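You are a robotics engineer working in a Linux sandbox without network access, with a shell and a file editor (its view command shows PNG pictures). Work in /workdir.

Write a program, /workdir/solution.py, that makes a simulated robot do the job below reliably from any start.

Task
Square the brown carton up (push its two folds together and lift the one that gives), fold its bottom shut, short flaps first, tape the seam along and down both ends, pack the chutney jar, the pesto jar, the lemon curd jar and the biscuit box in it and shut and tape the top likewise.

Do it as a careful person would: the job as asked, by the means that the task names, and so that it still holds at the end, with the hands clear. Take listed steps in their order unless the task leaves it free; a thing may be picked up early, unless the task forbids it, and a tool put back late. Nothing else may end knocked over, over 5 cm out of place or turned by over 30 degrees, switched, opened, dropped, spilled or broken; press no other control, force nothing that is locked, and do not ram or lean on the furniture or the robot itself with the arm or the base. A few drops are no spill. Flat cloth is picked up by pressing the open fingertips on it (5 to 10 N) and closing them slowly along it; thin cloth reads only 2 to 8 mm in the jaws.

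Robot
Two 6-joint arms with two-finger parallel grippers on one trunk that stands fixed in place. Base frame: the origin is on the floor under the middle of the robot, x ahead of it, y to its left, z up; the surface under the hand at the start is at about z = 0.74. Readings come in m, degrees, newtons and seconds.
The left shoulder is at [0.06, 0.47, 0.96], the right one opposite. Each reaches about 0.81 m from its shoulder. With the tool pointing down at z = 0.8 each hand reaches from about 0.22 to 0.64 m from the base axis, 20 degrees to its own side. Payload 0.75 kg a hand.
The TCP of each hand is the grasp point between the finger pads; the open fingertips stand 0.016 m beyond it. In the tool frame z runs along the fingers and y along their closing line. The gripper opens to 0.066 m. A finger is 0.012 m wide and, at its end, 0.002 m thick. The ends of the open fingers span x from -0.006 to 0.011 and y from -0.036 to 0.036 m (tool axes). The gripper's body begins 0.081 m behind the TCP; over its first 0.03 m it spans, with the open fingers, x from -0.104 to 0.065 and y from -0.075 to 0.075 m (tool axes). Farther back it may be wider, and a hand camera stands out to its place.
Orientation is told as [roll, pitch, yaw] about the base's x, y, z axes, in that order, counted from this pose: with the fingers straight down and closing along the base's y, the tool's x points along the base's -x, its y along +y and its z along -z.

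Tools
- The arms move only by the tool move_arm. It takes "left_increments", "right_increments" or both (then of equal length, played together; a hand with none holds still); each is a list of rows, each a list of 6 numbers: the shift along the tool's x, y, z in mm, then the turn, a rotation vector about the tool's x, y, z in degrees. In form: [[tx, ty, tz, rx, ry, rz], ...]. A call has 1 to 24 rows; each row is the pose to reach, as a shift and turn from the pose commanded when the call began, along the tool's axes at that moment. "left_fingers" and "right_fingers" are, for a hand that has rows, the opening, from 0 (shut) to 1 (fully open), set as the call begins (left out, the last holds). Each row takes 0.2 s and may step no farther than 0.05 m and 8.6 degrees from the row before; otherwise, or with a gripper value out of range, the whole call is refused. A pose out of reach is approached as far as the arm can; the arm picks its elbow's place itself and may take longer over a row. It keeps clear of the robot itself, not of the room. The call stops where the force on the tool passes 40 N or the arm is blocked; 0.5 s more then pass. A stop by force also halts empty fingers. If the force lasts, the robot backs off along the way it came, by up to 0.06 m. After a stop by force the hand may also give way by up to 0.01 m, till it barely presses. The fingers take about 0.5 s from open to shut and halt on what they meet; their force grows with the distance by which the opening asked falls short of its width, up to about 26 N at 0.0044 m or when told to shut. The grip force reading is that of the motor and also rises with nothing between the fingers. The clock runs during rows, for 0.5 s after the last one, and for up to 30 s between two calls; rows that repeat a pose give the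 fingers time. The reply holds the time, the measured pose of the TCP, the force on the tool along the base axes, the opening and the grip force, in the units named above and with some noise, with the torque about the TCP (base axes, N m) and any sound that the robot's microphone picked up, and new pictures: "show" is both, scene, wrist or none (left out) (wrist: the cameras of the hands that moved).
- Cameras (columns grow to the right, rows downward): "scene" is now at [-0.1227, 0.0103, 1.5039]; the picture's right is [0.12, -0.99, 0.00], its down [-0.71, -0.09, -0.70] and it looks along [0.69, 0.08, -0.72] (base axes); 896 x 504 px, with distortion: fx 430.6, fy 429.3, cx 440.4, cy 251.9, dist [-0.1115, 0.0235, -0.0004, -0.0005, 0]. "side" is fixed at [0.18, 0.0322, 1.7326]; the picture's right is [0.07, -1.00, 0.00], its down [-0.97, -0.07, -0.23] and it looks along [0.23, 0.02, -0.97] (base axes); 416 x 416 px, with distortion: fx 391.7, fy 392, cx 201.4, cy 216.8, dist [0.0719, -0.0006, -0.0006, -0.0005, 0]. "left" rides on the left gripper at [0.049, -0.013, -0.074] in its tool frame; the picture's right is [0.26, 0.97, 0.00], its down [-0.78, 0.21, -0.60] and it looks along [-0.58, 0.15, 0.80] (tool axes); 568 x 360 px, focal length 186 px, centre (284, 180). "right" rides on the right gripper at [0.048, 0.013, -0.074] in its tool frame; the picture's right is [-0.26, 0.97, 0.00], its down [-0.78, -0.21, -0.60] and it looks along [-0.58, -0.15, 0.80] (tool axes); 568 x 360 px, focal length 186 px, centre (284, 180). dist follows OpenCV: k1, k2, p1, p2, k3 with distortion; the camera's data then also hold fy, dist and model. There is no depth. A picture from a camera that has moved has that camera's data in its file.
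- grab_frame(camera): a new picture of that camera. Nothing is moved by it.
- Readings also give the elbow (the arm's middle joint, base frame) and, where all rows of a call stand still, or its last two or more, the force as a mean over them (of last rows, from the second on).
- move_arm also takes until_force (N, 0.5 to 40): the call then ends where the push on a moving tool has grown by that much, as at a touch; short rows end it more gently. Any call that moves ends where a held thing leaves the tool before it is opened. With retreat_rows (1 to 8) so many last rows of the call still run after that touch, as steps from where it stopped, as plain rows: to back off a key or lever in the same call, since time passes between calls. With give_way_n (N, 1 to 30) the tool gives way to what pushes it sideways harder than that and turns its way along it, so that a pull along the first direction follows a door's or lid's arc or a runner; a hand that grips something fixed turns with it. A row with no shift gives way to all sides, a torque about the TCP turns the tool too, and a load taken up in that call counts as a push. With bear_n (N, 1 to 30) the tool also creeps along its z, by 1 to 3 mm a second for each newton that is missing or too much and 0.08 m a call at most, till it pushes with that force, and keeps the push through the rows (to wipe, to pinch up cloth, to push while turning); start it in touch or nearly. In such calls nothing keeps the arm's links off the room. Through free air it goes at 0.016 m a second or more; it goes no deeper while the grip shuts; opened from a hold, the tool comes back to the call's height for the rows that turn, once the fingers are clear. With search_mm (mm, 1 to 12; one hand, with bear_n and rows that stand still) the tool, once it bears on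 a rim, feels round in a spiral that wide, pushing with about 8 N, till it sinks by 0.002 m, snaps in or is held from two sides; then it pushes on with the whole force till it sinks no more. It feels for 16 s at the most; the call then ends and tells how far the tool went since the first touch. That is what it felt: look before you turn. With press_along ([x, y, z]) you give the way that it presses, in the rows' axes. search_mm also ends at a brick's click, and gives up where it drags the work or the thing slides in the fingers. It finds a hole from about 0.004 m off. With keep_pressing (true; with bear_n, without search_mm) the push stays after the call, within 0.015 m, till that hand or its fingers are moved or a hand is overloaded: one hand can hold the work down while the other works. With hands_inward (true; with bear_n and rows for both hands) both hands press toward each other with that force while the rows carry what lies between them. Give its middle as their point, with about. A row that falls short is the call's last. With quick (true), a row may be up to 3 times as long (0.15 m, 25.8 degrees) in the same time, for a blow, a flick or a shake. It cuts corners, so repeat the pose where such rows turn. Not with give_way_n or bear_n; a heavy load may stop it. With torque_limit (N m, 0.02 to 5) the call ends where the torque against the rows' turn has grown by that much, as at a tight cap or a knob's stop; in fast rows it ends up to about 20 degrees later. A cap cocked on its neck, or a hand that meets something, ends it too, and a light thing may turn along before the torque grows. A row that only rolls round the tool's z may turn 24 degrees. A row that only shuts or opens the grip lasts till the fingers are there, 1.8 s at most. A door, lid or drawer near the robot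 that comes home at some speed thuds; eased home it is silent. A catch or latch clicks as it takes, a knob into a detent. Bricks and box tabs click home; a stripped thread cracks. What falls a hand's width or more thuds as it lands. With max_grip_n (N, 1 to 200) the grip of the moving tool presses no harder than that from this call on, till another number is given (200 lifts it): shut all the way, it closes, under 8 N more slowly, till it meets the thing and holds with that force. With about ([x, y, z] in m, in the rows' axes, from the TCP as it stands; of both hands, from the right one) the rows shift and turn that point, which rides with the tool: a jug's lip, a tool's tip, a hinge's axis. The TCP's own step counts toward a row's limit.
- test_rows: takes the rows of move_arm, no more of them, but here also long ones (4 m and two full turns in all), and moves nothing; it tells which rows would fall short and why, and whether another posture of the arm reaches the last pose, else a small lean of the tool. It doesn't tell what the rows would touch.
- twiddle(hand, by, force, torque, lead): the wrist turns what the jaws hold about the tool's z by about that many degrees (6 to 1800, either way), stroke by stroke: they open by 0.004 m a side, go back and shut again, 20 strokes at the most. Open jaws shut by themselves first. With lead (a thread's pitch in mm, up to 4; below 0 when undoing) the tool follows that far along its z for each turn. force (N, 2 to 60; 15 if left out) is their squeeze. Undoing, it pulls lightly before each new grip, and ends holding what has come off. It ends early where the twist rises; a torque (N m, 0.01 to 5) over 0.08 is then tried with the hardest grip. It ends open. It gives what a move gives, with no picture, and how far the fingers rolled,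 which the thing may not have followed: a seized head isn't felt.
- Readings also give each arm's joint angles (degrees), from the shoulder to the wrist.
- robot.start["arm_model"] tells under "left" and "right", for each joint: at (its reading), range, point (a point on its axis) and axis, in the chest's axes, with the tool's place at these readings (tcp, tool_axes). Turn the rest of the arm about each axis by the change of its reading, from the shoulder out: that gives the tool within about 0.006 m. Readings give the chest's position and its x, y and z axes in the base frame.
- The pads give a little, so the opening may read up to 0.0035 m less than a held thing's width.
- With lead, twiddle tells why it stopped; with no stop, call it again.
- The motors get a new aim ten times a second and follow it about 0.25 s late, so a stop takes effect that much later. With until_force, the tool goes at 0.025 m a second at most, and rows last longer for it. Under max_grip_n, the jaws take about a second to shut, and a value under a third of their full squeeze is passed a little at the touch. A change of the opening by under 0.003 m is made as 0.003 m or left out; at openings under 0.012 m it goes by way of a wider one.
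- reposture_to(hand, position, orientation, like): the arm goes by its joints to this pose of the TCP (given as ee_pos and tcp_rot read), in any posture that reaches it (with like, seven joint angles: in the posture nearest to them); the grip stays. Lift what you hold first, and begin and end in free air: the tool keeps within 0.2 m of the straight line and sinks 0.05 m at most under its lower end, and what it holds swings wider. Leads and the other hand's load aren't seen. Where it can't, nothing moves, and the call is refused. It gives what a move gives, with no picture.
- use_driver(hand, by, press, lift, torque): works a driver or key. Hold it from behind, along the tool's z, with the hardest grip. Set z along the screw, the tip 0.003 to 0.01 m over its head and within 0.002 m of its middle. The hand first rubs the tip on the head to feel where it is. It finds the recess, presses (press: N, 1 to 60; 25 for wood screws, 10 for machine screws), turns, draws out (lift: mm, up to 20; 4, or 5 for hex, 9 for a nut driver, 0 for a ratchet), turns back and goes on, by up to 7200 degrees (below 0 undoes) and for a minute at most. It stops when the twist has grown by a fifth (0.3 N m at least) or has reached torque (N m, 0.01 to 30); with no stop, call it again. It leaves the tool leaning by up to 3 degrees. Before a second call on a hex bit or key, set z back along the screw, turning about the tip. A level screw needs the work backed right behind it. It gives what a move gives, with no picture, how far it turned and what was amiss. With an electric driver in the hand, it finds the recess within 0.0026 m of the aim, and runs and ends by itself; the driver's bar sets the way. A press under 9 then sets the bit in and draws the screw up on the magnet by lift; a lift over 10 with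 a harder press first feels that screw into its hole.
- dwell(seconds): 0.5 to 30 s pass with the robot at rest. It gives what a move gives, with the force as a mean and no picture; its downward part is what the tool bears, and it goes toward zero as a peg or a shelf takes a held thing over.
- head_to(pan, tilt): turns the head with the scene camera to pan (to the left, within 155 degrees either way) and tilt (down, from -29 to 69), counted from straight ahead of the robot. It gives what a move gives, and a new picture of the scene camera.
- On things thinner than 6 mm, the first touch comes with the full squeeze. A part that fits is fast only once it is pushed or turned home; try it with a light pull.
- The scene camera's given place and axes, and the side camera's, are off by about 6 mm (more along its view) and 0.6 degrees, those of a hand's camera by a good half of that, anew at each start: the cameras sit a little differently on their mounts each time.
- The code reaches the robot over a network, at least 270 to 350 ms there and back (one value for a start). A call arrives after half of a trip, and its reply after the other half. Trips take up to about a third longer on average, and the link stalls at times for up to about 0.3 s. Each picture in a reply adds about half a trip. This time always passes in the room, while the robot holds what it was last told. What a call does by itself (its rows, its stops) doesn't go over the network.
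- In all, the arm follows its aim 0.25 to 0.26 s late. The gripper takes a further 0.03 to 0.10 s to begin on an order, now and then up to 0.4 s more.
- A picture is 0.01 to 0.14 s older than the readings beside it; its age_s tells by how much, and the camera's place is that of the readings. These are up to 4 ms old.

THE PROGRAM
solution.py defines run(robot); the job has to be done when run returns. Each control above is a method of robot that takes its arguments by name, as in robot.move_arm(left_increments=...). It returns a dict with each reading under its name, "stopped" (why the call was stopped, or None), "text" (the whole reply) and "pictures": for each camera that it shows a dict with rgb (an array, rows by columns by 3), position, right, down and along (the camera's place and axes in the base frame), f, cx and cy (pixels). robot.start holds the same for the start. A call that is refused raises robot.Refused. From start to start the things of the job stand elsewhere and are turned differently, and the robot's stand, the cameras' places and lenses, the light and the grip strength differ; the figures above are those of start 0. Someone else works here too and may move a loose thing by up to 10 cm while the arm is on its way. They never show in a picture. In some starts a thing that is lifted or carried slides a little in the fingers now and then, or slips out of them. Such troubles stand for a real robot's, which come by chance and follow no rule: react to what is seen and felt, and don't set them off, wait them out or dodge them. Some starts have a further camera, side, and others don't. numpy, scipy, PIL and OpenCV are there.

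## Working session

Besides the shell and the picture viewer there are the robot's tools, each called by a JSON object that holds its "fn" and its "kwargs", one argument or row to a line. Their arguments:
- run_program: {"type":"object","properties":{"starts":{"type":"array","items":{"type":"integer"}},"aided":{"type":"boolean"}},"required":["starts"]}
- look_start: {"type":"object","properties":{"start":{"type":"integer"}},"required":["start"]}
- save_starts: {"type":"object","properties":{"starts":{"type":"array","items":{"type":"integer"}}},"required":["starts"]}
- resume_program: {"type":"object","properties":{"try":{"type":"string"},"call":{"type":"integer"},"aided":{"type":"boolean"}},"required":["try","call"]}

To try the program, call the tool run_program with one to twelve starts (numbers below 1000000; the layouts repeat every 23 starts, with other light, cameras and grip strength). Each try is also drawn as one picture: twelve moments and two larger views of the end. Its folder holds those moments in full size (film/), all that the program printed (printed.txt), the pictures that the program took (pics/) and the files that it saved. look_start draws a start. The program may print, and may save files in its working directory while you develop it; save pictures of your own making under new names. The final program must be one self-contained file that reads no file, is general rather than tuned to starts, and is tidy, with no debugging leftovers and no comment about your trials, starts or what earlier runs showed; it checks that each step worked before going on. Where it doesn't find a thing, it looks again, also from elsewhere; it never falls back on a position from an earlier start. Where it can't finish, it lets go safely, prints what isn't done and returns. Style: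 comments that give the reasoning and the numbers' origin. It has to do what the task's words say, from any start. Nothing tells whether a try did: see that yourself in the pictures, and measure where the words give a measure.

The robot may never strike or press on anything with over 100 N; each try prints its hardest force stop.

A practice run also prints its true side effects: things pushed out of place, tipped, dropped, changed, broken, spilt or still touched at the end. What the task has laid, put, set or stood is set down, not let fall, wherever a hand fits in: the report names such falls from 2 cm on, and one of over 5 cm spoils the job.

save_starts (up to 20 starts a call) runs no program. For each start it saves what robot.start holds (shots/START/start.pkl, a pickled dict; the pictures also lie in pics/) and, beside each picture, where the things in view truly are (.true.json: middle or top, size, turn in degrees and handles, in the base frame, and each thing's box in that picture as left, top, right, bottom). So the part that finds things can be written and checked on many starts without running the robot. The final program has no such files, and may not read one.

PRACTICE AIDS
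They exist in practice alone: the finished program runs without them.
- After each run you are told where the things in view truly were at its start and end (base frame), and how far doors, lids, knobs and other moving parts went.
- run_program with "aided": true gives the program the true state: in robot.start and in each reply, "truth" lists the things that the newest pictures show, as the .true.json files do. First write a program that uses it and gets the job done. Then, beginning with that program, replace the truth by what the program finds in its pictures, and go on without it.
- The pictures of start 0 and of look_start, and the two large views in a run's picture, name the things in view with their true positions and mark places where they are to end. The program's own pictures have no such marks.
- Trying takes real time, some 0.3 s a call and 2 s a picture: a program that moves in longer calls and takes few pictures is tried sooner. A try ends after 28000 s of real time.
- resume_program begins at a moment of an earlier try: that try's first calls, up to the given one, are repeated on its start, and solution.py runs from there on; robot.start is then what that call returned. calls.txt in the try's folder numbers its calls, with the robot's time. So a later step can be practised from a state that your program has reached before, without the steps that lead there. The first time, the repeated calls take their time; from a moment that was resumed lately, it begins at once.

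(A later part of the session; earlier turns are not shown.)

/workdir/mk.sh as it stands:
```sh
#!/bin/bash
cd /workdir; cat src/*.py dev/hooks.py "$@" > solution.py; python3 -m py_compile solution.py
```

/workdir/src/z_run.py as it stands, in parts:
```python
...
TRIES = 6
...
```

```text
truly, at the end (base frame, m): brown carton middle [0.398, -0.051, 0.792], turned -32.0 degrees; chutney jar middle [0.42, -0.136, 0.782], turned -119.0 degrees; brown carton inside top [0.357, -0.116, 0.748], turned -32.0 degrees; pesto jar middle [0.356, -0.155, 0.78], turned 177.0 degrees; lemon curd jar middle [0.296, -0.112, 0.782], turned 179.0 degrees; biscuit box middle [0.361, -0.073, 0.777], turned -120.0 degrees; brown carton back top flap middle [0.342, -0.152, 0.843], turned to 90.2 degrees (shut 90.0, open 0.0); brown carton right top flap middle [0.413, -0.152, 0.839], turned to 90.0 degrees (shut 90.0, open 0.0); brown carton back wall middle [0.322, -0.184, 0.792], turned to 92.5 degrees (shut 90.0, open 0.0); brown carton left top flap middle [0.307, -0.082, 0.839], turned to 90.0 degrees (shut 90.0, open 0.0); brown carton front top flap middle [0.378, -0.083, 0.843], turned to 90.3 degrees (shut 90.0, open 0.0); brown carton right wall middle [0.446, -0.172, 0.792], turned to 87.5 degrees (shut 90.0, open 0.0); brown carton left wall middle [0.274, -0.063, 0.792], turned to 87.5 degrees (shut 90.0, open 0.0); brown carton back bottom flap middle [0.342, -0.152, 0.742], turned to 90.0 degrees (shut 90.0, open 0.0); brown carton left bottom flap middle [0.307, -0.082, 0.745], turned to 89.7 degrees (shut 90.0, open 0.0); brown carton front bottom flap middle [0.378, -0.083, 0.742], turned to 90.0 degrees (shut 90.0, open 0.0)
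truly, parts that move: brown carton left bottom flap turns from 90 (shut) to 0 (open) degrees: 0 at the start, -1.5 to 97 on the way, 89.7 at the end; brown carton front bottom flap turns from 90 (shut) to 0 (open) degrees: 0 at the start, -54.2 to 90.3 on the way, 90 at the end; brown carton left wall turns from 90 (shut) to 0 (open) degrees: 2 at the start, 2 to 135 on the way, 87.5 at the end; brown carton back bottom flap turns from 90 (shut) to 0 (open) degrees: 0 at the start, -14.5 to 90.3 on the way, 90 at the end; brown carton left top flap turns from 90 (shut) to 0 (open) degrees: 0 at the start, -30.9 to 106.2 on the way, 90 at the end; brown carton back wall turns from 90 (shut) to 0 (open) degrees: 178 at the start, 45 to 178 on the way, 92.5 at the end; brown carton front top flap turns from 90 (shut) to 0 (open) degrees: 0 at the start, -50.2 to 90.3 on the way, 90.3 at the end; brown carton back top flap turns from 90 (shut) to 0 (open) degrees: 0 at the start, -49.9 to 90.3 on the way, 90.2 at the end
The carton is packed, shut and taped.

start 284: the program ran to its end; ended at 1295 s after 706 calls; force stops 0; side effects: none; picture: runs/152_start284/film.png
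truly, at the start (base frame, m): brown carton middle [0.437, -0.096, 0.742], turned -58.0 degrees; chutney jar middle [0.369, 0.169, 0.778], turned -85.0 degrees; brown carton inside top [0.399, -0.12, 0.818], turned -58.0 degrees; pesto jar middle [0.447, 0.188, 0.778], turned -76.0 degrees; lemon curd jar middle [0.525, 0.206, 0.778], turned -67.0 degrees; biscuit box middle [0.603, 0.224, 0.774], turned -77.0 degrees; brown carton left bottom flap middle [0.351, -0.12, 0.748], turned to 0.0 degrees (shut 90.0, open 0.0); brown carton front bottom flap middle [0.361, -0.143, 0.742], turned to 0.0 degrees (shut 90.0, open 0.0); brown carton left wall middle [0.423, -0.075, 0.748], turned to 2.0 degrees (shut 90.0, open 0.0); brown carton back bottom flap middle [0.44, -0.271, 0.751], turned to 0.0 degrees (shut 90.0, open 0.0); brown carton left top flap middle [0.496, -0.03, 0.748], turned to 0.0 degrees (shut 90.0, open 0.0); brown carton back wall middle [0.516, -0.224, 0.751], turned to 178.0 degrees (shut 90.0, open 0.0); pantry tray middle [0.494, 0.199, 0.746], turned -77.0 degrees; brown carton front top flap middle [0.512, -0.05, 0.742], turned to 0.0 degrees (shut 90.0, open 0.0); brown carton back top flap middle [0.591, -0.177, 0.751], turned to 0.0 degrees (shut 90.0, open 0.0)
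truly, at the end (base frame, m): brown carton middle [0.375, -0.05, 0.792], turned -32.0 degrees; chutney jar middle [0.395, -0.137, 0.782], turned -121.0 degrees; pesto jar middle [0.333, -0.156, 0.781], turned -177.0 degrees; lemon curd jar middle [0.269, -0.116, 0.782], turned -173.0 degrees; biscuit box middle [0.338, -0.08, 0.776], turned -120.0 degrees; brown carton back top flap middle [0.319, -0.151, 0.843], turned to 90.2 degrees (shut 90.0, open 0.0); brown carton right top flap middle [0.39, -0.152, 0.839], turned to 90.0 degrees (shut 90.0, open 0.0); brown carton back wall middle [0.299, -0.184, 0.792], turned to 92.5 degrees (shut 90.0, open 0.0); brown carton left top flap middle [0.284, -0.082, 0.839], turned to 90.0 degrees (shut 90.0, open 0.0); brown carton front top flap middle [0.354, -0.082, 0.843], turned to 90.3 degrees (shut 90.0, open 0.0); brown carton left wall middle [0.25, -0.063, 0.792], turned to 87.5 degrees (shut 90.0, open 0.0); brown carton back bottom flap middle [0.319, -0.151, 0.742], turned to 90.0 degrees (shut 90.0, open 0.0); brown carton left bottom flap middle [0.284, -0.082, 0.745], turned to 89.7 degrees (shut 90.0, open 0.0); brown carton front bottom flap middle [0.354, -0.082, 0.742], turned to 90.0 degrees (shut 90.0, open 0.0); pantry tray middle [0.494, 0.199, 0.746], turned -77.0 degrees; red tape gun middle [0.486, -0.517, 0.769], turned 23.0 degrees
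truly, parts that move: brown carton left bottom flap turns from 90 (shut) to 0 (open) degrees: 0 at the start, -0.8 to 97.5 on the way, 89.7 at the end; brown carton front bottom flap turns from 90 (shut) to 0 (open) degrees: 0 at the start, -53.7 to 90.3 on the way, 90 at the end; brown carton left wall turns from 90 (shut) to 0 (open) degrees: 2 at the start, 2 to 135 on the way, 87.5 at the end; brown carton back bottom flap turns from 90 (shut) to 0 (open) degrees: 0 at the start, -14.8 to 90.3 on the way, 90 at the end; brown carton left top flap turns from 90 (shut) to 0 (open) degrees: 0 at the start, -30.7 to 105.2 on the way, 90 at the end; brown carton back wall turns from 90 (shut) to 0 (open) degrees: 178 at the start, 45 to 178 on the way, 92.5 at the end; brown carton front top flap turns from 90 (shut) to 0 (open) degrees: 0 at the start, -50 to 90.3 on the way, 90.3 at the end; brown carton back top flap turns from 90 (shut) to 0 (open) degrees: 0 at the start, -51.3 to 90.3 on the way, 90.2 at the end
The carton is packed, shut and taped.

start 285: the program ran to its end; ended at 1464 s after 761 calls; force stops 0; side effects: none; picture: runs/152_start285/film.png
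truly, at the start (base frame, m): chutney jar middle [0.39, 0.107, 0.778], turned -92.0 degrees; brown carton inside top [0.484, -0.125, 0.818], turned -117.0 degrees; pesto jar middle [0.469, 0.115, 0.778], turned -83.0 degrees; lemon curd jar middle [0.549, 0.124, 0.778], turned -74.0 degrees; biscuit box middle [0.628, 0.132, 0.774], turned -84.0 degrees; brown carton front bottom flap middle [0.444, -0.105, 0.742], turned to 0.0 degrees (shut 90.0, open 0.0); brown carton left bottom flap middle [0.459, -0.084, 0.748], turned to 0.0 degrees (shut 90.0, open 0.0); brown carton back bottom flap middle [0.376, -0.238, 0.751], turned to 0.0 degrees (shut 90.0, open 0.0); brown carton left wall middle [0.535, -0.123, 0.748], turned to 2.0 degrees (shut 90.0, open 0.0); brown carton back wall middle [0.454, -0.279, 0.751], turned to 178.0 degrees (shut 90.0, open 0.0); brown carton left top flap middle [0.61, -0.162, 0.748], turned to 0.0 degrees (shut 90.0, open 0.0); brown carton front top flap middle [0.602, -0.186, 0.742], turned to 0.0 degrees (shut 90.0, open 0.0); brown carton back top flap middle [0.533, -0.319, 0.751], turned to 0.0 degrees (shut 90.0, open 0.0); pantry tray middle [0.517, 0.12, 0.746], turned -84.0 degrees
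truly, at the end (base frame, m): brown carton middle [0.397, -0.053, 0.792], turned -33.0 degrees; chutney jar middle [0.42, -0.144, 0.782], turned -96.0 degrees; brown carton inside top [0.355, -0.118, 0.748], turned -33.0 degrees; pesto jar middle [0.353, -0.164, 0.781], turned -179.0 degrees; lemon curd jar middle [0.288, -0.121, 0.782], turned -173.0 degrees; biscuit box middle [0.361, -0.084, 0.777], turned -122.0 degrees; brown carton back top flap middle [0.339, -0.153, 0.843], turned to 90.2 degrees (shut 90.0, open 0.0); brown carton right top flap middle [0.41, -0.156, 0.839], turned to 90.0 degrees (shut 90.0, open 0.0); brown carton back wall middle [0.318, -0.185, 0.792], turned to 92.5 degrees (shut 90.0, open 0.0); brown carton left top flap middle [0.305, -0.083, 0.839], turned to 90.0 degrees (shut 90.0, open 0.0); brown carton front top flap middle [0.376, -0.085, 0.843], turned to 90.3 degrees (shut 90.0, open 0.0); brown carton left wall middle [0.272, -0.064, 0.792], turned to 87.5 degrees (shut 90.0, open 0.0); brown carton back bottom flap middle [0.339, -0.153, 0.742], turned to 90.0 degrees (shut 90.0, open 0.0); brown carton left bottom flap middle [0.305, -0.083, 0.745], turned to 89.7 degrees (shut 90.0, open 0.0); brown carton front bottom flap middle [0.376, -0.085, 0.742], turned to 90.0 degrees (shut 90.0, open 0.0); pantry tray middle [0.517, 0.12, 0.746], turned -84.0 degrees
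truly, parts that move: brown carton front bottom flap turns from 90 (shut) to 0 (open) degrees: 0 at the start, -54.7 to 90.3 on the way, 90 at the end; brown carton left bottom flap turns from 90 (shut) to 0 (open) degrees: 0 at the start, -1 to 97.6 on the way, 89.7 at the end; brown carton back bottom flap turns from 90 (shut) to 0 (open) degrees: 0 at the start, -14.9 to 90.3 on the way, 90 at the end; brown carton left wall turns from 90 (shut) to 0 (open) degrees: 2 at the start, 2 to 135 on the way, 87.5 at the end; brown carton back wall turns from 90 (shut) to 0 (open) degrees: 178 at the start, 45 to 178 on the way, 92.5 at the end; brown carton left top flap turns from 90 (shut) to 0 (open) degrees: 0 at the start, -30.2 to 107.8 on the way, 90 at the end; brown carton front top flap turns from 90 (shut) to 0 (open) degrees: 0 at the start, -41.5 to 90.3 on the way, 90.3 at the end; brown carton back top flap turns from 90 (shut) to 0 (open) degrees: 0 at the start, -42 to 90.3 on the way, 90.2 at the end
The carton is packed, shut and taped.

start 286: the program ran to its end; ended at 1386 s after 715 calls; force stops 0; side effects: none; picture: runs/152_start286/film.png
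truly, at the start (base frame, m): chutney jar middle [0.419, 0.081, 0.778], turned -93.0 degrees; brown carton inside top [0.458, -0.129, 0.818], turned -86.0 degrees; pesto jar middle [0.498, 0.088, 0.778], turned -84.0 degrees; lemon curd jar middle [0.578, 0.096, 0.778], turned -75.0 degrees; biscuit box middle [0.658, 0.103, 0.774], turned -85.0 degrees; brown carton front bottom flap middle [0.414, -0.132, 0.742], turned to 0.0 degrees (shut 90.0, open 0.0); brown carton left bottom flap middle [0.416, -0.107, 0.748], turned to 0.0 degrees (shut 90.0, open 0.0); brown carton back bottom flap middle [0.425, -0.281, 0.751], turned to 0.0 degrees (shut 90.0, open 0.0); brown carton left wall middle [0.5, -0.1, 0.748], turned to 2.0 degrees (shut 90.0, open 0.0); brown carton back wall middle [0.513, -0.275, 0.751], turned to 178.0 degrees (shut 90.0, open 0.0); brown carton left top flap middle [0.585, -0.094, 0.748], turned to 0.0 degrees (shut 90.0, open 0.0); brown carton front top flap middle [0.591, -0.119, 0.742], turned to 0.0 degrees (shut 90.0, open 0.0); brown carton back top flap middle [0.602, -0.268, 0.751], turned to 0.0 degrees (shut 90.0, open 0.0); yellow napkin middle [0.521, 0.449, 0.742], its own corners [[0.7, 0.273, 0.74], [0.701, 0.626, 0.74], [0.34, 0.623, 0.74], [0.34, 0.274, 0.74]], 100% lying open; pantry tray middle [0.546, 0.093, 0.746], turned -85.0 degrees
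truly, at the end (base frame, m): brown carton middle [0.396, -0.048, 0.792], turned -32.0 degrees; chutney jar middle [0.418, -0.135, 0.782], turned -94.0 degrees; brown carton inside top [0.356, -0.113, 0.748], turned -32.0 degrees; pesto jar middle [0.356, -0.161, 0.781], turned -177.0 degrees; lemon curd jar middle [0.294, -0.121, 0.782], turned -174.0 degrees; biscuit box middle [0.357, -0.083, 0.776], turned -120.0 degrees; brown carton back top flap middle [0.341, -0.15, 0.843], turned to 90.2 degrees (shut 90.0, open 0.0); brown carton right top flap middle [0.412, -0.15, 0.839], turned to 90.0 degrees (shut 90.0, open 0.0); brown carton back wall middle [0.32, -0.182, 0.792], turned to 92.5 degrees (shut 90.0, open 0.0); brown carton left top flap middle [0.305, -0.08, 0.839], turned to 90.0 degrees (shut 90.0, open 0.0); brown carton front top flap middle [0.376, -0.081, 0.843], turned to 90.3 degrees (shut 90.0, open 0.0); brown carton left wall middle [0.272, -0.061, 0.792], turned to 87.5 degrees (shut 90.0, open 0.0); brown carton back bottom flap middle [0.341, -0.15, 0.742], turned to 90.0 degrees (shut 90.0, open 0.0); brown carton left bottom flap middle [0.305, -0.08, 0.745], turned to 89.7 degrees (shut 90.0, open 0.0); brown carton front bottom flap middle [0.376, -0.081, 0.742], turned to 90.0 degrees (shut 90.0, open 0.0); yellow napkin middle [0.521, 0.449, 0.742], its own corners [[0.7, 0.273, 0.74], [0.701, 0.626, 0.74], [0.34, 0.623, 0.74], [0.34, 0.274, 0.74]], 100% lying open
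truly, parts that move: brown carton front bottom flap turns from 90 (shut) to 0 (open) degrees: 0 at the start, -55.1 to 90.3 on the way, 90 at the end; brown carton left bottom flap turns from 90 (shut) to 0 (open) degrees: 0 at the start, -0.8 to 96.7 on the way, 89.7 at the end; brown carton back bottom flap turns from 90 (shut) to 0 (open) degrees: 0 at the start, -14.5 to 90.3 on the way, 90 at the end; brown carton left wall turns from 90 (shut) to 0 (open) degrees: 2 at the start, 2 to 135 on the way, 87.5 at the end; brown carton back wall turns from 90 (shut) to 0 (open) degrees: 178 at the start, 45 to 178 on the way, 92.5 at the end; brown carton left top flap turns from 90 (shut) to 0 (open) degrees: 0 at the start, -30.7 to 106.5 on the way, 90 at the end; brown carton front top flap turns from 90 (shut) to 0 (open) degrees: 0 at the start, -48.1 to 90.3 on the way, 90.3 at the end; brown carton back top flap turns from 90 (shut) to 0 (open) degrees: 0 at the start, -50.9 to 90.3 on the way, 90.2 at the end
The carton is packed, shut and taped.

start 287: the program ran to its end; ended at 1223 s after 661 calls; force stops 0; side effects: none; picture: runs/152_start287/film.png
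truly, at the start (base frame, m): brown carton middle [0.383, -0.242, 0.742], turned -79.0 degrees; chutney jar middle [0.519, 0.029, 0.778], turned 49.0 degrees; brown carton inside top [0.339, -0.25, 0.818], turned -79.0 degrees; pesto jar middle [0.452, 0.073, 0.778], turned 58.0 degrees; lemon curd jar middle [0.385, 0.117, 0.778], turned 67.0 degrees; biscuit box middle [0.319, 0.161, 0.774], turned 57.0 degrees; pantry tray middle [0.412, 0.1, 0.746], turned 57.0 degrees; brown carton left wall middle [0.378, -0.217, 0.748], turned to 2.0 degrees (shut 90.0, open 0.0); brown carton left bottom flap middle [0.295, -0.233, 0.748], turned to 0.0 degrees (shut 90.0, open 0.0); brown carton left top flap middle [0.462, -0.202, 0.748], turned to 0.0 degrees (shut 90.0, open 0.0); brown carton front bottom flap middle [0.296, -0.258, 0.742], turned to 0.0 degrees (shut 90.0, open 0.0); brown carton front top flap middle [0.47, -0.226, 0.742], turned to 0.0 degrees (shut 90.0, open 0.0); brown carton back wall middle [0.41, -0.389, 0.751], turned to 178.0 degrees (shut 90.0, open 0.0); brown carton back bottom flap middle [0.323, -0.406, 0.751], turned to 0.0 degrees (shut 90.0, open 0.0); brown carton back top flap middle [0.498, -0.373, 0.751], turned to 0.0 degrees (shut 90.0, open 0.0)
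truly, at the end (base frame, m): brown carton middle [0.372, 0.005, 0.792], turned -23.0 degrees; chutney jar middle [0.353, -0.106, 0.781], turned 17.0 degrees; brown carton inside top [0.343, -0.066, 0.748], turned -23.0 degrees; pesto jar middle [0.409, -0.076, 0.782], turned 63.0 degrees; lemon curd jar middle [0.398, 0.394, 0.766], turned -84.0 degrees; biscuit box middle [0.343, -0.031, 0.776], turned 70.0 degrees; brown carton back top flap middle [0.313, -0.154, 0.878], turned to -24.2 degrees (shut 90.0, open 0.0); brown carton right top flap middle [0.453, -0.111, 0.875], turned to -22.1 degrees (shut 90.0, open 0.0); brown carton back wall middle [0.319, -0.14, 0.792], turned to 92.6 degrees (shut 90.0, open 0.0); brown carton left top flap middle [0.238, -0.024, 0.875], turned to -21.9 degrees (shut 90.0, open 0.0); brown carton front top flap middle [0.378, 0.019, 0.878], turned to -23.6 degrees (shut 90.0, open 0.0); brown carton right wall middle [0.44, -0.107, 0.792], turned to 87.4 degrees (shut 90.0, open 0.0); brown carton back bottom flap middle [0.334, -0.104, 0.742], turned to 90.0 degrees (shut 90.0, open 0.0); brown carton left wall middle [0.252, -0.029, 0.792], turned to 87.4 degrees (shut 90.0, open 0.0); brown carton right bottom flap middle [0.404, -0.093, 0.745], turned to 89.7 degrees (shut 90.0, open 0.0); pantry tray middle [0.413, 0.101, 0.746], turned 57.0 degrees
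truly, parts that move: brown carton left wall turns from 90 (shut) to 0 (open) degrees: 2 at the start, 2 to 135 on the way, 87.4 at the end; brown carton left bottom flap turns from 90 (shut) to 0 (open) degrees: 0 at the start, -2.4 to 98 on the way, 89.7 at the end; brown carton left top flap turns from 90 (shut) to 0 (open) degrees: 0 at the start, -30.4 to 0.9 on the way, -21.9 at the end; brown carton front bottom flap turns from 90 (shut) to 0 (open) degrees: 0 at the start, -56.2 to 90.3 on the way, 90 at the end; brown carton front top flap turns from 90 (shut) to 0 (open) degrees: 0 at the start, -49.6 to 6.2 on the way, -23.6 at the end; brown carton back wall turns from 90 (shut) to 0 (open) degrees: 178 at the start, 45 to 178 on the way, 92.6 at the end; brown carton back bottom flap turns from 90 (shut) to 0 (open) degrees: 0 at the start, -14.8 to 90.3 on the way, 90 at the end; brown carton back top flap turns from 90 (shut) to 0 (open) degrees: 0 at the start, -50.5 to 3.5 on the way, -24.2 at the end
While packing: stopped in row 4 (left hand): the held thing left the tool.
While packing: not all things to pack are to be seen.
While packing: not all things to pack are to be seen.
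While packing: not all things to pack are to be seen.
While packing: not all things to pack are to be seen.
While packing: not all things to pack are to be seen.
Not done: packing, shutting and taping the top.

start 288: the program ran to its end; ended at 1297 s after 696 calls; force stops 0; side effects: none; picture: runs/152_start288/film.png
truly, at the start (base frame, m): brown carton middle [0.467, -0.067, 0.742], turned -79.0 degrees; chutney jar middle [0.617, 0.203, 0.778], turned 83.0 degrees; brown carton inside top [0.423, -0.075, 0.818], turned -79.0 degrees; pesto jar middle [0.537, 0.201, 0.778], turned 92.0 degrees; lemon curd jar middle [0.457, 0.2, 0.778], turned 101.0 degrees; biscuit box middle [0.377, 0.198, 0.774], turned 91.0 degrees; brown carton left bottom flap middle [0.379, -0.059, 0.748], turned to 0.0 degrees (shut 90.0, open 0.0); brown carton front bottom flap middle [0.38, -0.084, 0.742], turned to 0.0 degrees (shut 90.0, open 0.0); pantry tray middle [0.489, 0.2, 0.746], turned 91.0 degrees; brown carton back bottom flap middle [0.409, -0.231, 0.751], turned to 0.0 degrees (shut 90.0, open 0.0); brown carton left wall middle [0.462, -0.042, 0.748], turned to 2.0 degrees (shut 90.0, open 0.0); brown carton back wall middle [0.496, -0.214, 0.751], turned to 178.0 degrees (shut 90.0, open 0.0); brown carton left top flap middle [0.545, -0.025, 0.748], turned to 0.0 degrees (shut 90.0, open 0.0); brown carton front top flap middle [0.554, -0.049, 0.742], turned to 0.0 degrees (shut 90.0, open 0.0); yellow napkin middle [0.471, 0.499, 0.742], its own corners [[0.65, 0.323, 0.74], [0.651, 0.676, 0.74], [0.29, 0.673, 0.74], [0.29, 0.324, 0.74]], 100% lying open
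truly, at the end (base frame, m): brown carton middle [0.374, -0.052, 0.792], turned -32.0 degrees; chutney jar middle [0.269, -0.124, 0.782], turned -27.0 degrees; pesto jar middle [0.334, -0.162, 0.781], turned -15.0 degrees; lemon curd jar middle [0.395, -0.136, 0.782], turned 55.0 degrees; biscuit box middle [0.338, -0.082, 0.776], turned 59.0 degrees; brown carton back top flap middle [0.317, -0.153, 0.843], turned to 90.2 degrees (shut 90.0, open 0.0); brown carton right top flap middle [0.388, -0.154, 0.839], turned to 90.0 degrees (shut 90.0, open 0.0); brown carton back wall middle [0.297, -0.185, 0.792], turned to 92.5 degrees (shut 90.0, open 0.0); brown carton left top flap middle [0.282, -0.083, 0.839], turned to 90.0 degrees (shut 90.0, open 0.0); brown carton front top flap middle [0.353, -0.084, 0.843], turned to 90.3 degrees (shut 90.0, open 0.0); brown carton right wall middle [0.421, -0.173, 0.792], turned to 87.5 degrees (shut 90.0, open 0.0); brown carton left wall middle [0.249, -0.064, 0.792], turned to 87.5 degrees (shut 90.0, open 0.0); brown carton back bottom flap middle [0.317, -0.153, 0.742], turned to 90.0 degrees (shut 90.0, open 0.0); brown carton left bottom flap middle [0.282, -0.083, 0.745], turned to 89.7 degrees (shut 90.0, open 0.0); brown carton front bottom flap middle [0.353, -0.084, 0.742], turned to 90.0 degrees (shut 90.0, open 0.0); pantry tray middle [0.489, 0.2, 0.746], turned 91.0 degrees
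truly, parts that move: brown carton left bottom flap turns from 90 (shut) to 0 (open) degrees: 0 at the start, -1.5 to 97.1 on the way, 89.7 at the end; brown carton front bottom flap turns from 90 (shut) to 0 (open) degrees: 0 at the start, -55.3 to 90.3 on the way, 90 at the end; brown carton back bottom flap turns from 90 (shut) to 0 (open) degrees: 0 at the start, -14.9 to 90.3 on the way, 90 at the end; brown carton left wall turns from 90 (shut) to 0 (open) degrees: 2 at the start, 2 to 135 on the way, 87.5 at the end; brown carton back wall turns from 90 (shut) to 0 (open) degrees: 178 at the start, 45 to 178 on the way, 92.5 at the end; brown carton left top flap turns from 90 (shut) to 0 (open) degrees: 0 at the start, -30.6 to 106.8 on the way, 90 at the end; brown carton front top flap turns from 90 (shut) to 0 (open) degrees: 0 at the start, -49.8 to 90.3 on the way, 90.3 at the end; brown carton back top flap turns from 90 (shut) to 0 (open) degrees: 0 at the start, -50.7 to 90.3 on the way, 90.2 at the end
The carton is packed, shut and taped.

start 289: the program ran to its end; ended at 1289 s after 687 calls; force stops 0; side effects: none; picture: runs/152_start289/film.png
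truly, at the start (base frame, m): brown carton middle [0.439, -0.062, 0.742], turned -83.0 degrees; chutney jar middle [0.603, 0.229, 0.778], turned 101.0 degrees; brown carton inside top [0.394, -0.068, 0.818], turned -83.0 degrees; pesto jar middle [0.528, 0.203, 0.778], turned 110.0 degrees; lemon curd jar middle [0.452, 0.178, 0.778], turned 119.0 degrees; biscuit box middle [0.376, 0.153, 0.774], turned 109.0 degrees; brown carton left bottom flap middle [0.351, -0.047, 0.748], turned to 0.0 degrees (shut 90.0, open 0.0); brown carton front bottom flap middle [0.35, -0.073, 0.742], turned to 0.0 degrees (shut 90.0, open 0.0); brown carton left wall middle [0.436, -0.037, 0.748], turned to 2.0 degrees (shut 90.0, open 0.0); brown carton back bottom flap middle [0.368, -0.222, 0.751], turned to 0.0 degrees (shut 90.0, open 0.0); pantry tray middle [0.482, 0.188, 0.746], turned 109.0 degrees; brown carton back wall middle [0.456, -0.211, 0.751], turned to 178.0 degrees (shut 90.0, open 0.0); yellow napkin middle [0.471, 0.499, 0.742], its own corners [[0.65, 0.323, 0.74], [0.651, 0.676, 0.74], [0.29, 0.673, 0.74], [0.29, 0.324, 0.74]], 100% lying open; brown carton left top flap middle [0.52, -0.027, 0.748], turned to 0.0 degrees (shut 90.0, open 0.0); brown carton front top flap middle [0.527, -0.052, 0.742], turned to 0.0 degrees (shut 90.0, open 0.0); brown carton back top flap middle [0.545, -0.201, 0.751], turned to 0.0 degrees (shut 90.0, open 0.0)
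truly, at the end (base frame, m): brown carton middle [0.372, -0.053, 0.792], turned -32.0 degrees; chutney jar middle [0.267, -0.123, 0.782], turned -12.0 degrees; brown carton inside top [0.331, -0.118, 0.748], turned -32.0 degrees; pesto jar middle [0.331, -0.161, 0.781], turned 5.0 degrees; lemon curd jar middle [0.393, -0.138, 0.782], turned 76.0 degrees; biscuit box middle [0.337, -0.081, 0.776], turned 60.0 degrees; brown carton back top flap middle [0.316, -0.154, 0.843], turned to 90.2 degrees (shut 90.0, open 0.0); brown carton right top flap middle [0.387, -0.155, 0.839], turned to 90.0 degrees (shut 90.0, open 0.0); brown carton back wall middle [0.296, -0.187, 0.792], turned to 92.5 degrees (shut 90.0, open 0.0); brown carton left top flap middle [0.281, -0.085, 0.839], turned to 90.0 degrees (shut 90.0, open 0.0); brown carton front top flap middle [0.352, -0.086, 0.843], turned to 90.3 degrees (shut 90.0, open 0.0); brown carton right wall middle [0.42, -0.174, 0.792], turned to 87.5 degrees (shut 90.0, open 0.0); brown carton left wall middle [0.248, -0.066, 0.792], turned to 87.5 degrees (shut 90.0, open 0.0); brown carton back bottom flap middle [0.316, -0.154, 0.742], turned to 90.0 degrees (shut 90.0, open 0.0); brown carton left bottom flap middle [0.281, -0.085, 0.745], turned to 89.7 degrees (shut 90.0, open 0.0); brown carton front bottom flap middle [0.352, -0.086, 0.742], turned to 90.0 degrees (shut 90.0, open 0.0)
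truly, parts that move: brown carton left bottom flap turns from 90 (shut) to 0 (open) degrees: 0 at the start, -1.6 to 98.7 on the way, 89.7 at the end; brown carton front bottom flap turns from 90 (shut) to 0 (open) degrees: 0 at the start, -57.1 to 90.3 on the way, 90 at the end; brown carton left wall turns from 90 (shut) to 0 (open) degrees: 2 at the start, 2 to 135 on the way, 87.5 at the end; brown carton back bottom flap turns from 90 (shut) to 0 (open) degrees: 0 at the start, -14.2 to 90.3 on the way, 90 at the end; brown carton back wall turns from 90 (shut) to 0 (open) degrees: 178 at the start, 45 to 178 on the way, 92.5 at the end; brown carton left top flap turns from 90 (shut) to 0 (open) degrees: 0 at the start, -30.6 to 105.9 on the way, 90 at the end; brown carton front top flap turns from 90 (shut) to 0 (open) degrees: 0 at the start, -49.3 to 90.3 on the way, 90.3 at the end; brown carton back top flap turns from 90 (shut) to 0 (open) degrees: 0 at the start, -50.7 to 90.3 on the way, 90.2 at the end
The carton is packed, shut and taped.
```

```bash
cd /workdir
cmp solution.py old/solution_152.py; cut -c1-200 runs/152_start282/calls.txt | sed -n 1,140p
```

```text
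1 1.9 s reposture_to
2 4.0 s reposture_to
3 5.4 s head_to
4 6.6 s move_arm
5 6.9 s grab_frame
6 7.5 s grab_frame
7 8.1 s grab_frame
8 8.6 s grab_frame
9 11.4 s grab_frame
10 17.2 s move_arm
11 18.6 s move_arm
12 19.9 s move_arm
13 20.2 s grab_frame
14 21.4 s move_arm
15 22.5 s move_arm
16 23.5 s move_arm
17 24.6 s move_arm
18 25.6 s move_arm
19 26.6 s move_arm
20 30.6 s move_arm
21 31.7 s move_arm
22 32.8 s move_arm
23 33.8 s move_arm
24 35.4 s move_arm
25 40.5 s move_arm
26 40.8 s grab_frame
27 41.5 s grab_frame
28 42.0 s grab_frame
29 46.6 s move_arm
30 46.9 s grab_frame
31 52.1 s move_arm
32 52.4 s grab_frame
33 58.0 s move_arm
34 58.3 s grab_frame
35 61.3 s move_arm
36 61.6 s grab_frame
37 67.5 s move_arm
38 70.1 s move_arm
39 70.4 s grab_frame
40 74.0 s move_arm
41 74.4 s grab_frame
42 79.6 s move_arm
43 79.9 s grab_frame
44 85.3 s move_arm
45 91.0 s move_arm
46 95.0 s move_arm
47 95.3 s grab_frame
48 101.1 s move_arm
49 104.6 s move_arm
50 105.0 s grab_frame
51 109.6 s move_arm
52 110.0 s grab_frame
53 115.7 s move_arm
54 116.0 s grab_frame
55 118.8 s move_arm
56 119.1 s grab_frame
57 124.0 s move_arm
58 124.3 s grab_frame
59 130.1 s move_arm
60 131.3 s move_arm
61 131.7 s grab_frame
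62 134.9 s move_arm
63 135.2 s grab_frame
64 138.7 s reposture_to
65 140.6 s reposture_to
66 141.7 s move_arm
67 142.0 s grab_frame
68 142.5 s grab_frame
69 143.1 s grab_frame
70 145.6 s grab_frame
71 149.2 s move_arm
72 149.5 s grab_frame
73 154.9 s move_arm
74 156.4 s move_arm
75 157.4 s move_arm
76 157.7 s grab_frame
77 158.9 s move_arm
78 160.0 s move_arm
79 161.1 s move_arm
80 162.2 s move_arm
81 163.2 s move_arm
82 164.2 s move_arm
83 165.5 s move_arm
84 167.9 s move_arm
85 168.9 s move_arm
86 169.9 s move_arm
87 171.0 s move_arm
88 172.6 s move_arm
89 177.8 s move_arm
90 178.1 s grab_frame
91 183.8 s move_arm
92 185.2 s move_arm
93 186.3 s move_arm
94 186.7 s grab_frame
95 187.4 s grab_frame
96 187.8 s grab_frame
97 189.3 s move_arm
98 190.4 s move_arm
99 191.4 s move_arm
100 192.4 s move_arm
101 193.4 s move_arm
102 194.5 s move_arm
103 195.5 s move_arm
104 196.6 s move_arm
105 197.6 s move_arm
106 198.8 s move_arm
107 199.8 s move_arm
108 200.9 s move_arm
109 202.0 s move_arm
110 203.0 s move_arm
111 204.1 s move_arm
112 205.2 s move_arm
113 206.6 s move_arm
114 208.1 s move_arm
115 209.7 s move_arm
116 211.1 s move_arm
117 212.8 s move_arm
118 214.6 s move_arm
119 216.5 s move_arm
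120 219.7 s move_arm
121 221.9 s move_arm
122 226.1 s move_arm
123 226.4 s grab_frame
124 232.1 s move_arm
125 232.4 s grab_frame
126 238.0 s move_arm
127 239.5 s move_arm
128 240.6 s move_arm
129 240.9 s grab_frame
130 242.2 s move_arm
131 243.2 s move_arm
132 244.2 s move_arm
133 245.2 s move_arm
134 246.2 s move_arm
135 247.4 s move_arm
136 248.4 s move_arm
137 250.9 s move_arm
138 252.0 s move_arm
139 253.0 s move_arm
140 254.0 s move_arm
```

View /workdir/runs/152_start282/film.png

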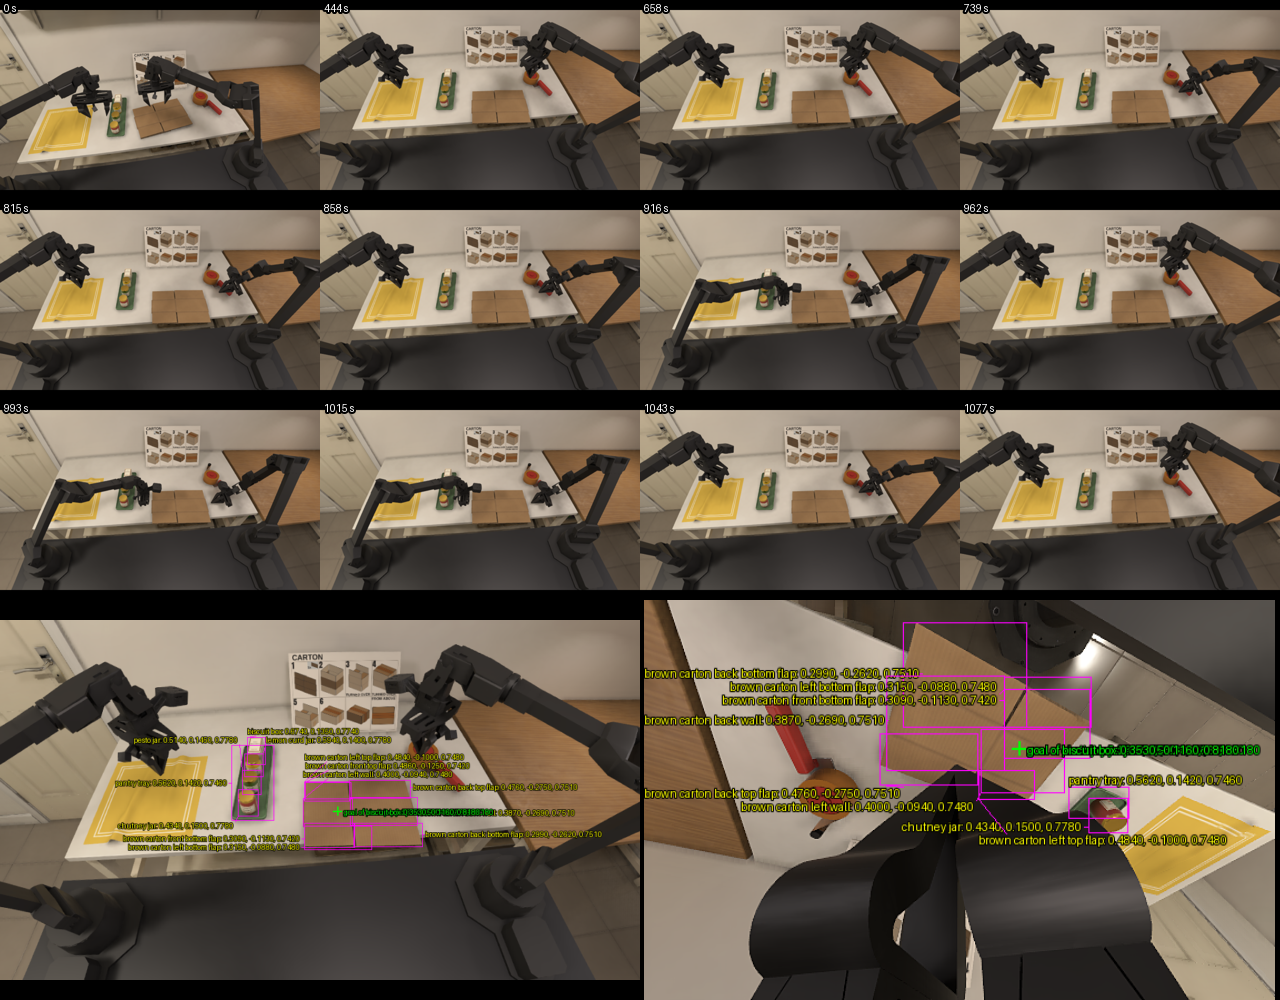

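```bash
cd /workdir && cat > dev/u17.py <<'E'
WATCH=('pop_open',)
LAST=2; TRIES=1
E
./mk.sh dev/x.py dev/u17.py; awk '{printf "%s ", substr($4,1,1)} NR%60==0{print "<"NR}' runs/152_start282/calls.txt; cat src/h_pack.py
```

```text
r r h m g g g g g m m m g m m m m m m m m m m m m g g g m g m g m g m g m m g m g m g m m m g m m g m g m g m g m g m m <60
g m g r r m g g g g m g m m m g m m m m m m m m m m m m m g m m m g g g m m m m m m m m m m m m m m m m m m m m m m m m <120
m m g m g m m m g m m m m m m m m m m m m m g m m m g m m g m g m m m g m m g m g m m m g m m g m g m m m g m m g m g m <180
m m g m m m m m r m r g g m g m m m g m m g m g m m m g m m g m g m m m g m m g m g m m m g m m g m g m m m g m m g m g <240
m m m g m m m m m r m r g g m g m m m g m m g m g m m m g m m g m g m m m g m m g m g m m m g m m g m g m m m g m m g m <300
g m m m g m m m m m r m r g g m g m m m g m m g m g m m m g m m g m g m m m g m m g m g m m m g m m g m g m m m g m m g <360
m g m m m g m m m m m r m r g g m g m m m g m m g m g m m m g m m g m g m m m g m m g m g m m m g m m g m g m m m g m m <420
g m g g g m m m g m m m m m r m r g g m g m m m g m m g m g m m m g m m g m g g g m m m g m m g m g m m m g m m g m g m <480
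m m g m m g m g m m m g m m m m m r m r 

# ----------------------------------------------------------------------------
# Packing, by the left hand.
# ----------------------------------------------------------------------------
# Places in the carton: along and across from its middle, then the hand's heading from the seam's, its tilt and
# its roll.  Found by a search for the widest gap (9 mm) between things, fingers, gripper and boards.
JAR_SLOTS = (-0.059, -0.015, -37, 12, -7), (-0.021, 0.034, -95, 21, -1), (0.059, 0.033, -93, 15, 9)
BISCUIT_SLOT = 0.022, -0.033, 1, -1, -9
DEPTH = 0.018  # of the fingertips below a thing's top


class Thing:
    """A jar, or with `way` for its long direction the biscuit box; `top` is the middle of its top."""

    def __init__(self, top, way=None):
        self.top, self.way = top, way
        self.jar = way is None
        self.width, self.height = JAR if self.jar else BISCUITS

    def near(self, other, within):
        return self.jar == other.jar and np.linalg.norm(self.top - other.top) < within

    def posts(self):
        ends = [self.top] if self.jar else np.linspace(self.top - self.way * 0.025, self.top + self.way * 0.025, 3)
        return posts(ends, 0.027, self.top[2])


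def things_in(job, view, around, half):
    """The things near `around` that are not in the carton."""
    found = [Thing(lid) for lid in find_jars(view, around, half)]
    if all(thing.jar for thing in job.packed):  # with the box gone, the best match would be some other pale patch
        found += [Thing(*box) for box in find_biscuits(view, around, half)]
    return [thing for thing in found if (abs((thing.top - job.carton.centre) @ job.carton.axes)[:2] > (0.11, 0.085)).any()]


def sight_things(job):
    """The things still to pack, nearest to the left shoulder first.

    A thing counts once two pictures agree on its place; a pattern on the table shifts between them.
    """
    left, middle = job.body.left, job.tray.mean(0)
    things, seen, packed = [], [], sum(thing.jar for thing in job.packed)
    for swing, back in ((0, 0.14), (25, 0.1), (0, 0.2), (-25, 0.1), (0, 0.05), (25, 0.18)):
        out = turn(Z, swing) @ unit(flat(middle - left.shoulder))
        job.body.travel({left: tips_at(flat(middle) - out * back + Z * 1.0, leaning(out, 10))}, fingers={left: 1})
        found = things_in(job, job.eyes.look("left"), middle, 0.27)
        for thing in found:
            if any(thing.near(other, 0.007) for other in seen):
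                things = [other for other in things if not thing.near(other, 0.04)] + [thing]
        seen += found
        if len(things) + len(job.packed) >= 4 and sum(thing.jar for thing in things) + packed == 3:
            break
    return sorted(things, key=lambda thing: np.linalg.norm(thing.top - left.shoulder))


def holding(top, out, tilt):
    return tips_at(top - Z * DEPTH, leaning(out, tilt))


def elbow_room(job, pose, others):
    obstacles = np.vstack([NOTHING, *(other.posts() for other in others)])
    return min(0.012, *(leeway(job.body.left, (pose[0] + Z * up, pose[1]), obstacles, job.carton) for up in (0, 0.03)))


def thing_grasp(job, thing, tilt, others):
    """How good the best way to take a thing is, and the hand's heading and tilt for it: as near to `tilt` as may be."""
    out = bearing(thing.top - job.body.left.shoulder)
    yaws = range(-60, 61, 10) if thing.jar else [wrap(bearing(thing.way) - out, 180)]
    return max((elbow_room(job, holding(thing.top, heading(out + yaw), lean), others)
                - 0.0004 * abs(lean - tilt) - 0.00003 * abs(yaw - 10), out + yaw, lean)
               for yaw in yaws for lean in range(tilt - 6, 58, 3))


def look_closely(job, thing, grasp, stand_offs):
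    """Correct a thing's place from the first of these distances before the grasp at which the hand's camera knows it."""
    body, left = job.body, job.body.left
    point, axes = grasp
    for stand_off in stand_offs:
        body.travel({left: (point + unit(Z - axes[:, 2]) * stand_off, axes)}, fingers={left: 1})
        body.settle(left)
        for other in things_in(job, job.eyes.look("left"), thing.top, 0.08):
            if thing.near(other, 0.025):
                thing.top, thing.way = other.top, other.way
                return
    raise Failed("a thing is no longer where it was")


def take_thing(job, thing, tilt, others):
    """Look again from ever closer, and grip.  Returns the hand's heading and tilt."""
    body, left = job.body, job.body.left
    _, yaw, lean = thing_grasp(job, thing, tilt, others)
    # From very close and aslant, a few millimetres' error in height distort the plan: then the hand backs off again.
    for stand_offs in ((0.09, 0.12), (0.05, 0.07, 0.09)):
        look_closely(job, thing, holding(thing.top, heading(yaw), lean), stand_offs)
        if not thing.jar:
            yaw += wrap(bearing(thing.way) - yaw, 180)
    body.move({left: holding(thing.top, heading(yaw), lean)}, step=0.012)
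    body.grip({left: 0}, max_grip_n=200 if thing.jar else 12)  # a hard grip would dent the biscuit box
    job.carried = thing, left.goal
    check_hold(left, thing)
    return yaw, lean


def check_hold(arm, thing):
    if abs(arm.gap + 0.0015 - thing.width) > 0.004:
        raise Failed("the left hand has no proper hold of what it is to pack")


def stand(job):
    """Let go of the thing that the left hand has stood on the tray."""
    body, left = job.body, job.body.left
    body.grip({left: 1}, max_grip_n=200)
    job.carried = None
    body.move({left: left.shifted(unit(Z - left.goal[1][:, 2]) * 0.06)})


def put_back(job):
    """Bring the carried thing back to where it was taken, if it is still in the hand."""
    body, left = job.body, job.body.left
    thing, (point, axes) = job.carried
    if left.gap > thing.width / 2:
        if np.linalg.norm(left.goal[0] - point) > 0.02:
            body.move({left: [(flat(left.goal[0]) + Z * 1.0, left.goal[1]), (flat(point) + Z * 1.0, axes)]}, step=0.015)
            body.place({left: (point + Z * 0.03, axes)}, step=0.015)
            body.feel({left: -Z}, 0.04, lag=0.003)
    stand(job)


def bring_nearer(job, thing, tilt, others):
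    """A far thing is only reached with a slanting hand: stand it on the tray's emptied part to take it anew."""
    body, left = job.body, job.body.left
    # A heavy jar is taken with slant to spare: at full stretch the joints' friction can read as 40 N.
    yaw, lean = take_thing(job, thing, tilt + 18 * thing.jar, others)
    obstacles = np.vstack([NOTHING, *(other.posts() for other in others)])

    def merit(top):
        return min(thing_grasp(job, Thing(top, thing.way), tilt, others)[0], distance(top[None] - Z, obstacles) - 0.035,
                   elbow_room(job, holding(top, heading(yaw), lean), others))

    top = max(flat(midline(job.tray, 0.12, 9)) + Z * thing.top[2], key=merit)
    body.move({left: left.shifted(Z * 0.02)}, step=0.007)
    body.move({left: holding(top + Z * 0.02, heading(yaw), lean)}, step=0.02)
    body.move({left: holding(top, heading(yaw), lean)}, step=0.008)
    stand(job)
    thing.top = top


def put_in(job, thing, slot):
    """Carry the held thing over the spread flaps and set it down in its place."""
    body, left = job.body, job.body.left
    along, across, yaw, tilt, roll = slot

    def hand(up):
        carton = squared(job.carton)
        lean = carton.axes @ turn(Z, yaw) @ turn(X, roll)
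        floor = TABLE + 2 * BOARD + 0.001 + thing.width / 2 * abs(np.sin(np.radians(roll)))
        foot = flat(carton.centre) + carton.axes @ vec(along, across, floor + up)
        return tips_at(foot + lean @ Z * (thing.height - DEPTH), lean @ leaning(-X, tilt))

    middle = flat(job.carton.centre)
    near = unit(flat(left.shoulder - middle))
    inward = unit(flat(left.shoulder - left.tips))
    body.move({left: [left.shifted(Z * 0.04), left.shifted(Z * 0.1 + inward * 0.03)]}, step=0.015)
    check_hold(left, thing)
    body.move({left: [(middle + near * 0.22 + Z * 1.0, left.goal[1]),
                      (middle + near * 0.08 + Z * 1.0, hand(0)[1])]}, step=0.02)
    if astray(job.locate(STANDING), for_packing(job)) > 0.03:
        raise Failed("the carton has been moved")
    middle = flat(job.carton.centre)
    body.move({left: (middle * 0.3 + flat(hand(0)[0]) * 0.7 + Z * 0.95, hand(0)[1])}, step=0.015)
    body.place({left: hand(0.085)}, step=0.012)
    check_hold(left, thing)
    body.move({left: hand(0.012)}, step=0.01)
    body.feel({left: -Z}, 0.024, lag=0.003)
    left.take_stock()  # or the pressing hand would drop onto the thing next to it
    with contextlib.suppress(Stopped):
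        body.grip({left: min(1, (thing.width + 0.009) / 0.066)}, max_grip_n=200)
    if left.gap < thing.width + 0.002:
        raise Failed("the fingers do not open inside the carton")
    job.packed.append(thing)
    job.carried = None
    body.move({left: [left.shifted(Z * 0.02 - left.goal[1][:, 2] * 0.02),
                      ((middle + flat(hand(0)[0])) / 2 + Z * 0.94, hand(0)[1]),
                      (middle + near * 0.08 + Z * 0.97, hand(0)[1])]}, step=0.012)
    body.move({left: (middle + near * 0.18 + Z * 1.02, hand(0)[1])})


def pack_next(job):
    things = sight_things(job)
    if not things:
        raise Failed("not all things to pack are to be seen")
    thing, *others = things
    slot = JAR_SLOTS[sum(other.jar for other in job.packed)] if thing.jar else BISCUIT_SLOT
    if thing_grasp(job, thing, slot[3], others)[2] > slot[3] + 6:
        bring_nearer(job, thing, slot[3], others)
    take_thing(job, thing, slot[3], others)
    put_in(job, thing, slot)


def pack(job):
    draw_to(job, for_packing(job))
    while len(job.packed) < 4:
        pack_next(job)
    job.body.travel({job.body.left: PARKED})
```

{"fn": "run_program", "kwargs": {
  "starts": [282],
  "aided": true
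}}

```text
start 282: the program ran to its end; ended at 326 s after 167 calls; force stops 0; side effects: none; picture: runs/153_start282/film.png
truly, at the start (base frame, m): chutney jar middle [0.434, 0.15, 0.778], turned -102.0 degrees; brown carton inside top [0.447, -0.081, 0.818], turned -82.0 degrees; pesto jar middle [0.514, 0.145, 0.778], turned -93.0 degrees; lemon curd jar middle [0.594, 0.14, 0.778], turned -84.0 degrees; biscuit box middle [0.674, 0.135, 0.774], turned -94.0 degrees; brown carton left bottom flap middle [0.404, -0.062, 0.748], turned to 0.0 degrees (shut 90.0, open 0.0); brown carton front bottom flap middle [0.403, -0.088, 0.742], turned to 0.0 degrees (shut 90.0, open 0.0); brown carton left wall middle [0.488, -0.05, 0.748], turned to 2.0 degrees (shut 90.0, open 0.0); brown carton back bottom flap middle [0.425, -0.236, 0.751], turned to 0.0 degrees (shut 90.0, open 0.0); brown carton back wall middle [0.513, -0.223, 0.751], turned to 178.0 degrees (shut 90.0, open 0.0); brown carton left top flap middle [0.572, -0.037, 0.748], turned to 0.0 degrees (shut 90.0, open 0.0); brown carton front top flap middle [0.579, -0.062, 0.742], turned to 0.0 degrees (shut 90.0, open 0.0); pantry tray middle [0.562, 0.142, 0.746], turned -94.0 degrees; brown carton back top flap middle [0.601, -0.21, 0.751], turned to 0.0 degrees (shut 90.0, open 0.0)
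truly, at the end (base frame, m): brown carton middle [0.399, -0.12, 0.742], turned -94.0 degrees; chutney jar middle [0.434, 0.15, 0.778], turned -102.0 degrees; brown carton inside top [0.355, -0.117, 0.819], turned -94.0 degrees; pesto jar middle [0.514, 0.145, 0.778], turned -93.0 degrees; lemon curd jar middle [0.594, 0.14, 0.778], turned -84.0 degrees; biscuit box middle [0.674, 0.135, 0.774], turned -94.0 degrees; brown carton back bottom flap middle [0.301, -0.264, 0.751], turned to 0.0 degrees (shut 90.0, open 0.0); brown carton back wall middle [0.39, -0.27, 0.751], turned to 178.0 degrees (shut 90.0, open 0.0); brown carton back top flap middle [0.479, -0.275, 0.751], turned to 0.0 degrees (shut 90.0, open 0.0); brown carton front bottom flap middle [0.311, -0.114, 0.742], turned to -0.1 degrees (shut 90.0, open 0.0); brown carton left bottom flap middle [0.316, -0.09, 0.748], turned to 0.5 degrees (shut 90.0, open 0.0); brown carton left wall middle [0.401, -0.095, 0.748], turned to 2.0 degrees (shut 90.0, open 0.0); brown carton front top flap middle [0.488, -0.126, 0.742], turned to 0.0 degrees (shut 90.0, open 0.0); brown carton left top flap middle [0.486, -0.1, 0.748], turned to 0.0 degrees (shut 90.0, open 0.0); pantry tray middle [0.562, 0.142, 0.746], turned -94.0 degrees
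truly, parts that move: brown carton left bottom flap turns from 90 (shut) to 0 (open) degrees: 0 at the start, 0 to 0.5 on the way, 0.5 at the end; brown carton front bottom flap turns from 90 (shut) to 0 (open) degrees: 0 at the start, -0.1 to 0 on the way, -0.1 at the end; brown carton left wall turns from 90 (shut) to 0 (open) degrees: 2 at the start, 2 to 2 on the way, 2 at the end; brown carton back bottom flap turns from 90 (shut) to 0 (open) degrees: 0 at the start, 0 to 0 on the way, 0 at the end; brown carton back wall turns from 90 (shut) to 0 (open) degrees: 178 at the start, 178 to 178 on the way, 178 at the end; brown carton left top flap turns from 90 (shut) to 0 (open) degrees: 0 at the start, 0 to 0 on the way, 0 at the end; brown carton front top flap turns from 90 (shut) to 0 (open) degrees: 0 at the start, 0 to 0 on the way, 0 at the end; brown carton back top flap turns from 90 (shut) to 0 (open) degrees: 0 at the start, 0 to 0 on the way, 0 at the end
While squaring the carton up: the carton does not pop open.
NOT DONE squaring the carton up
```

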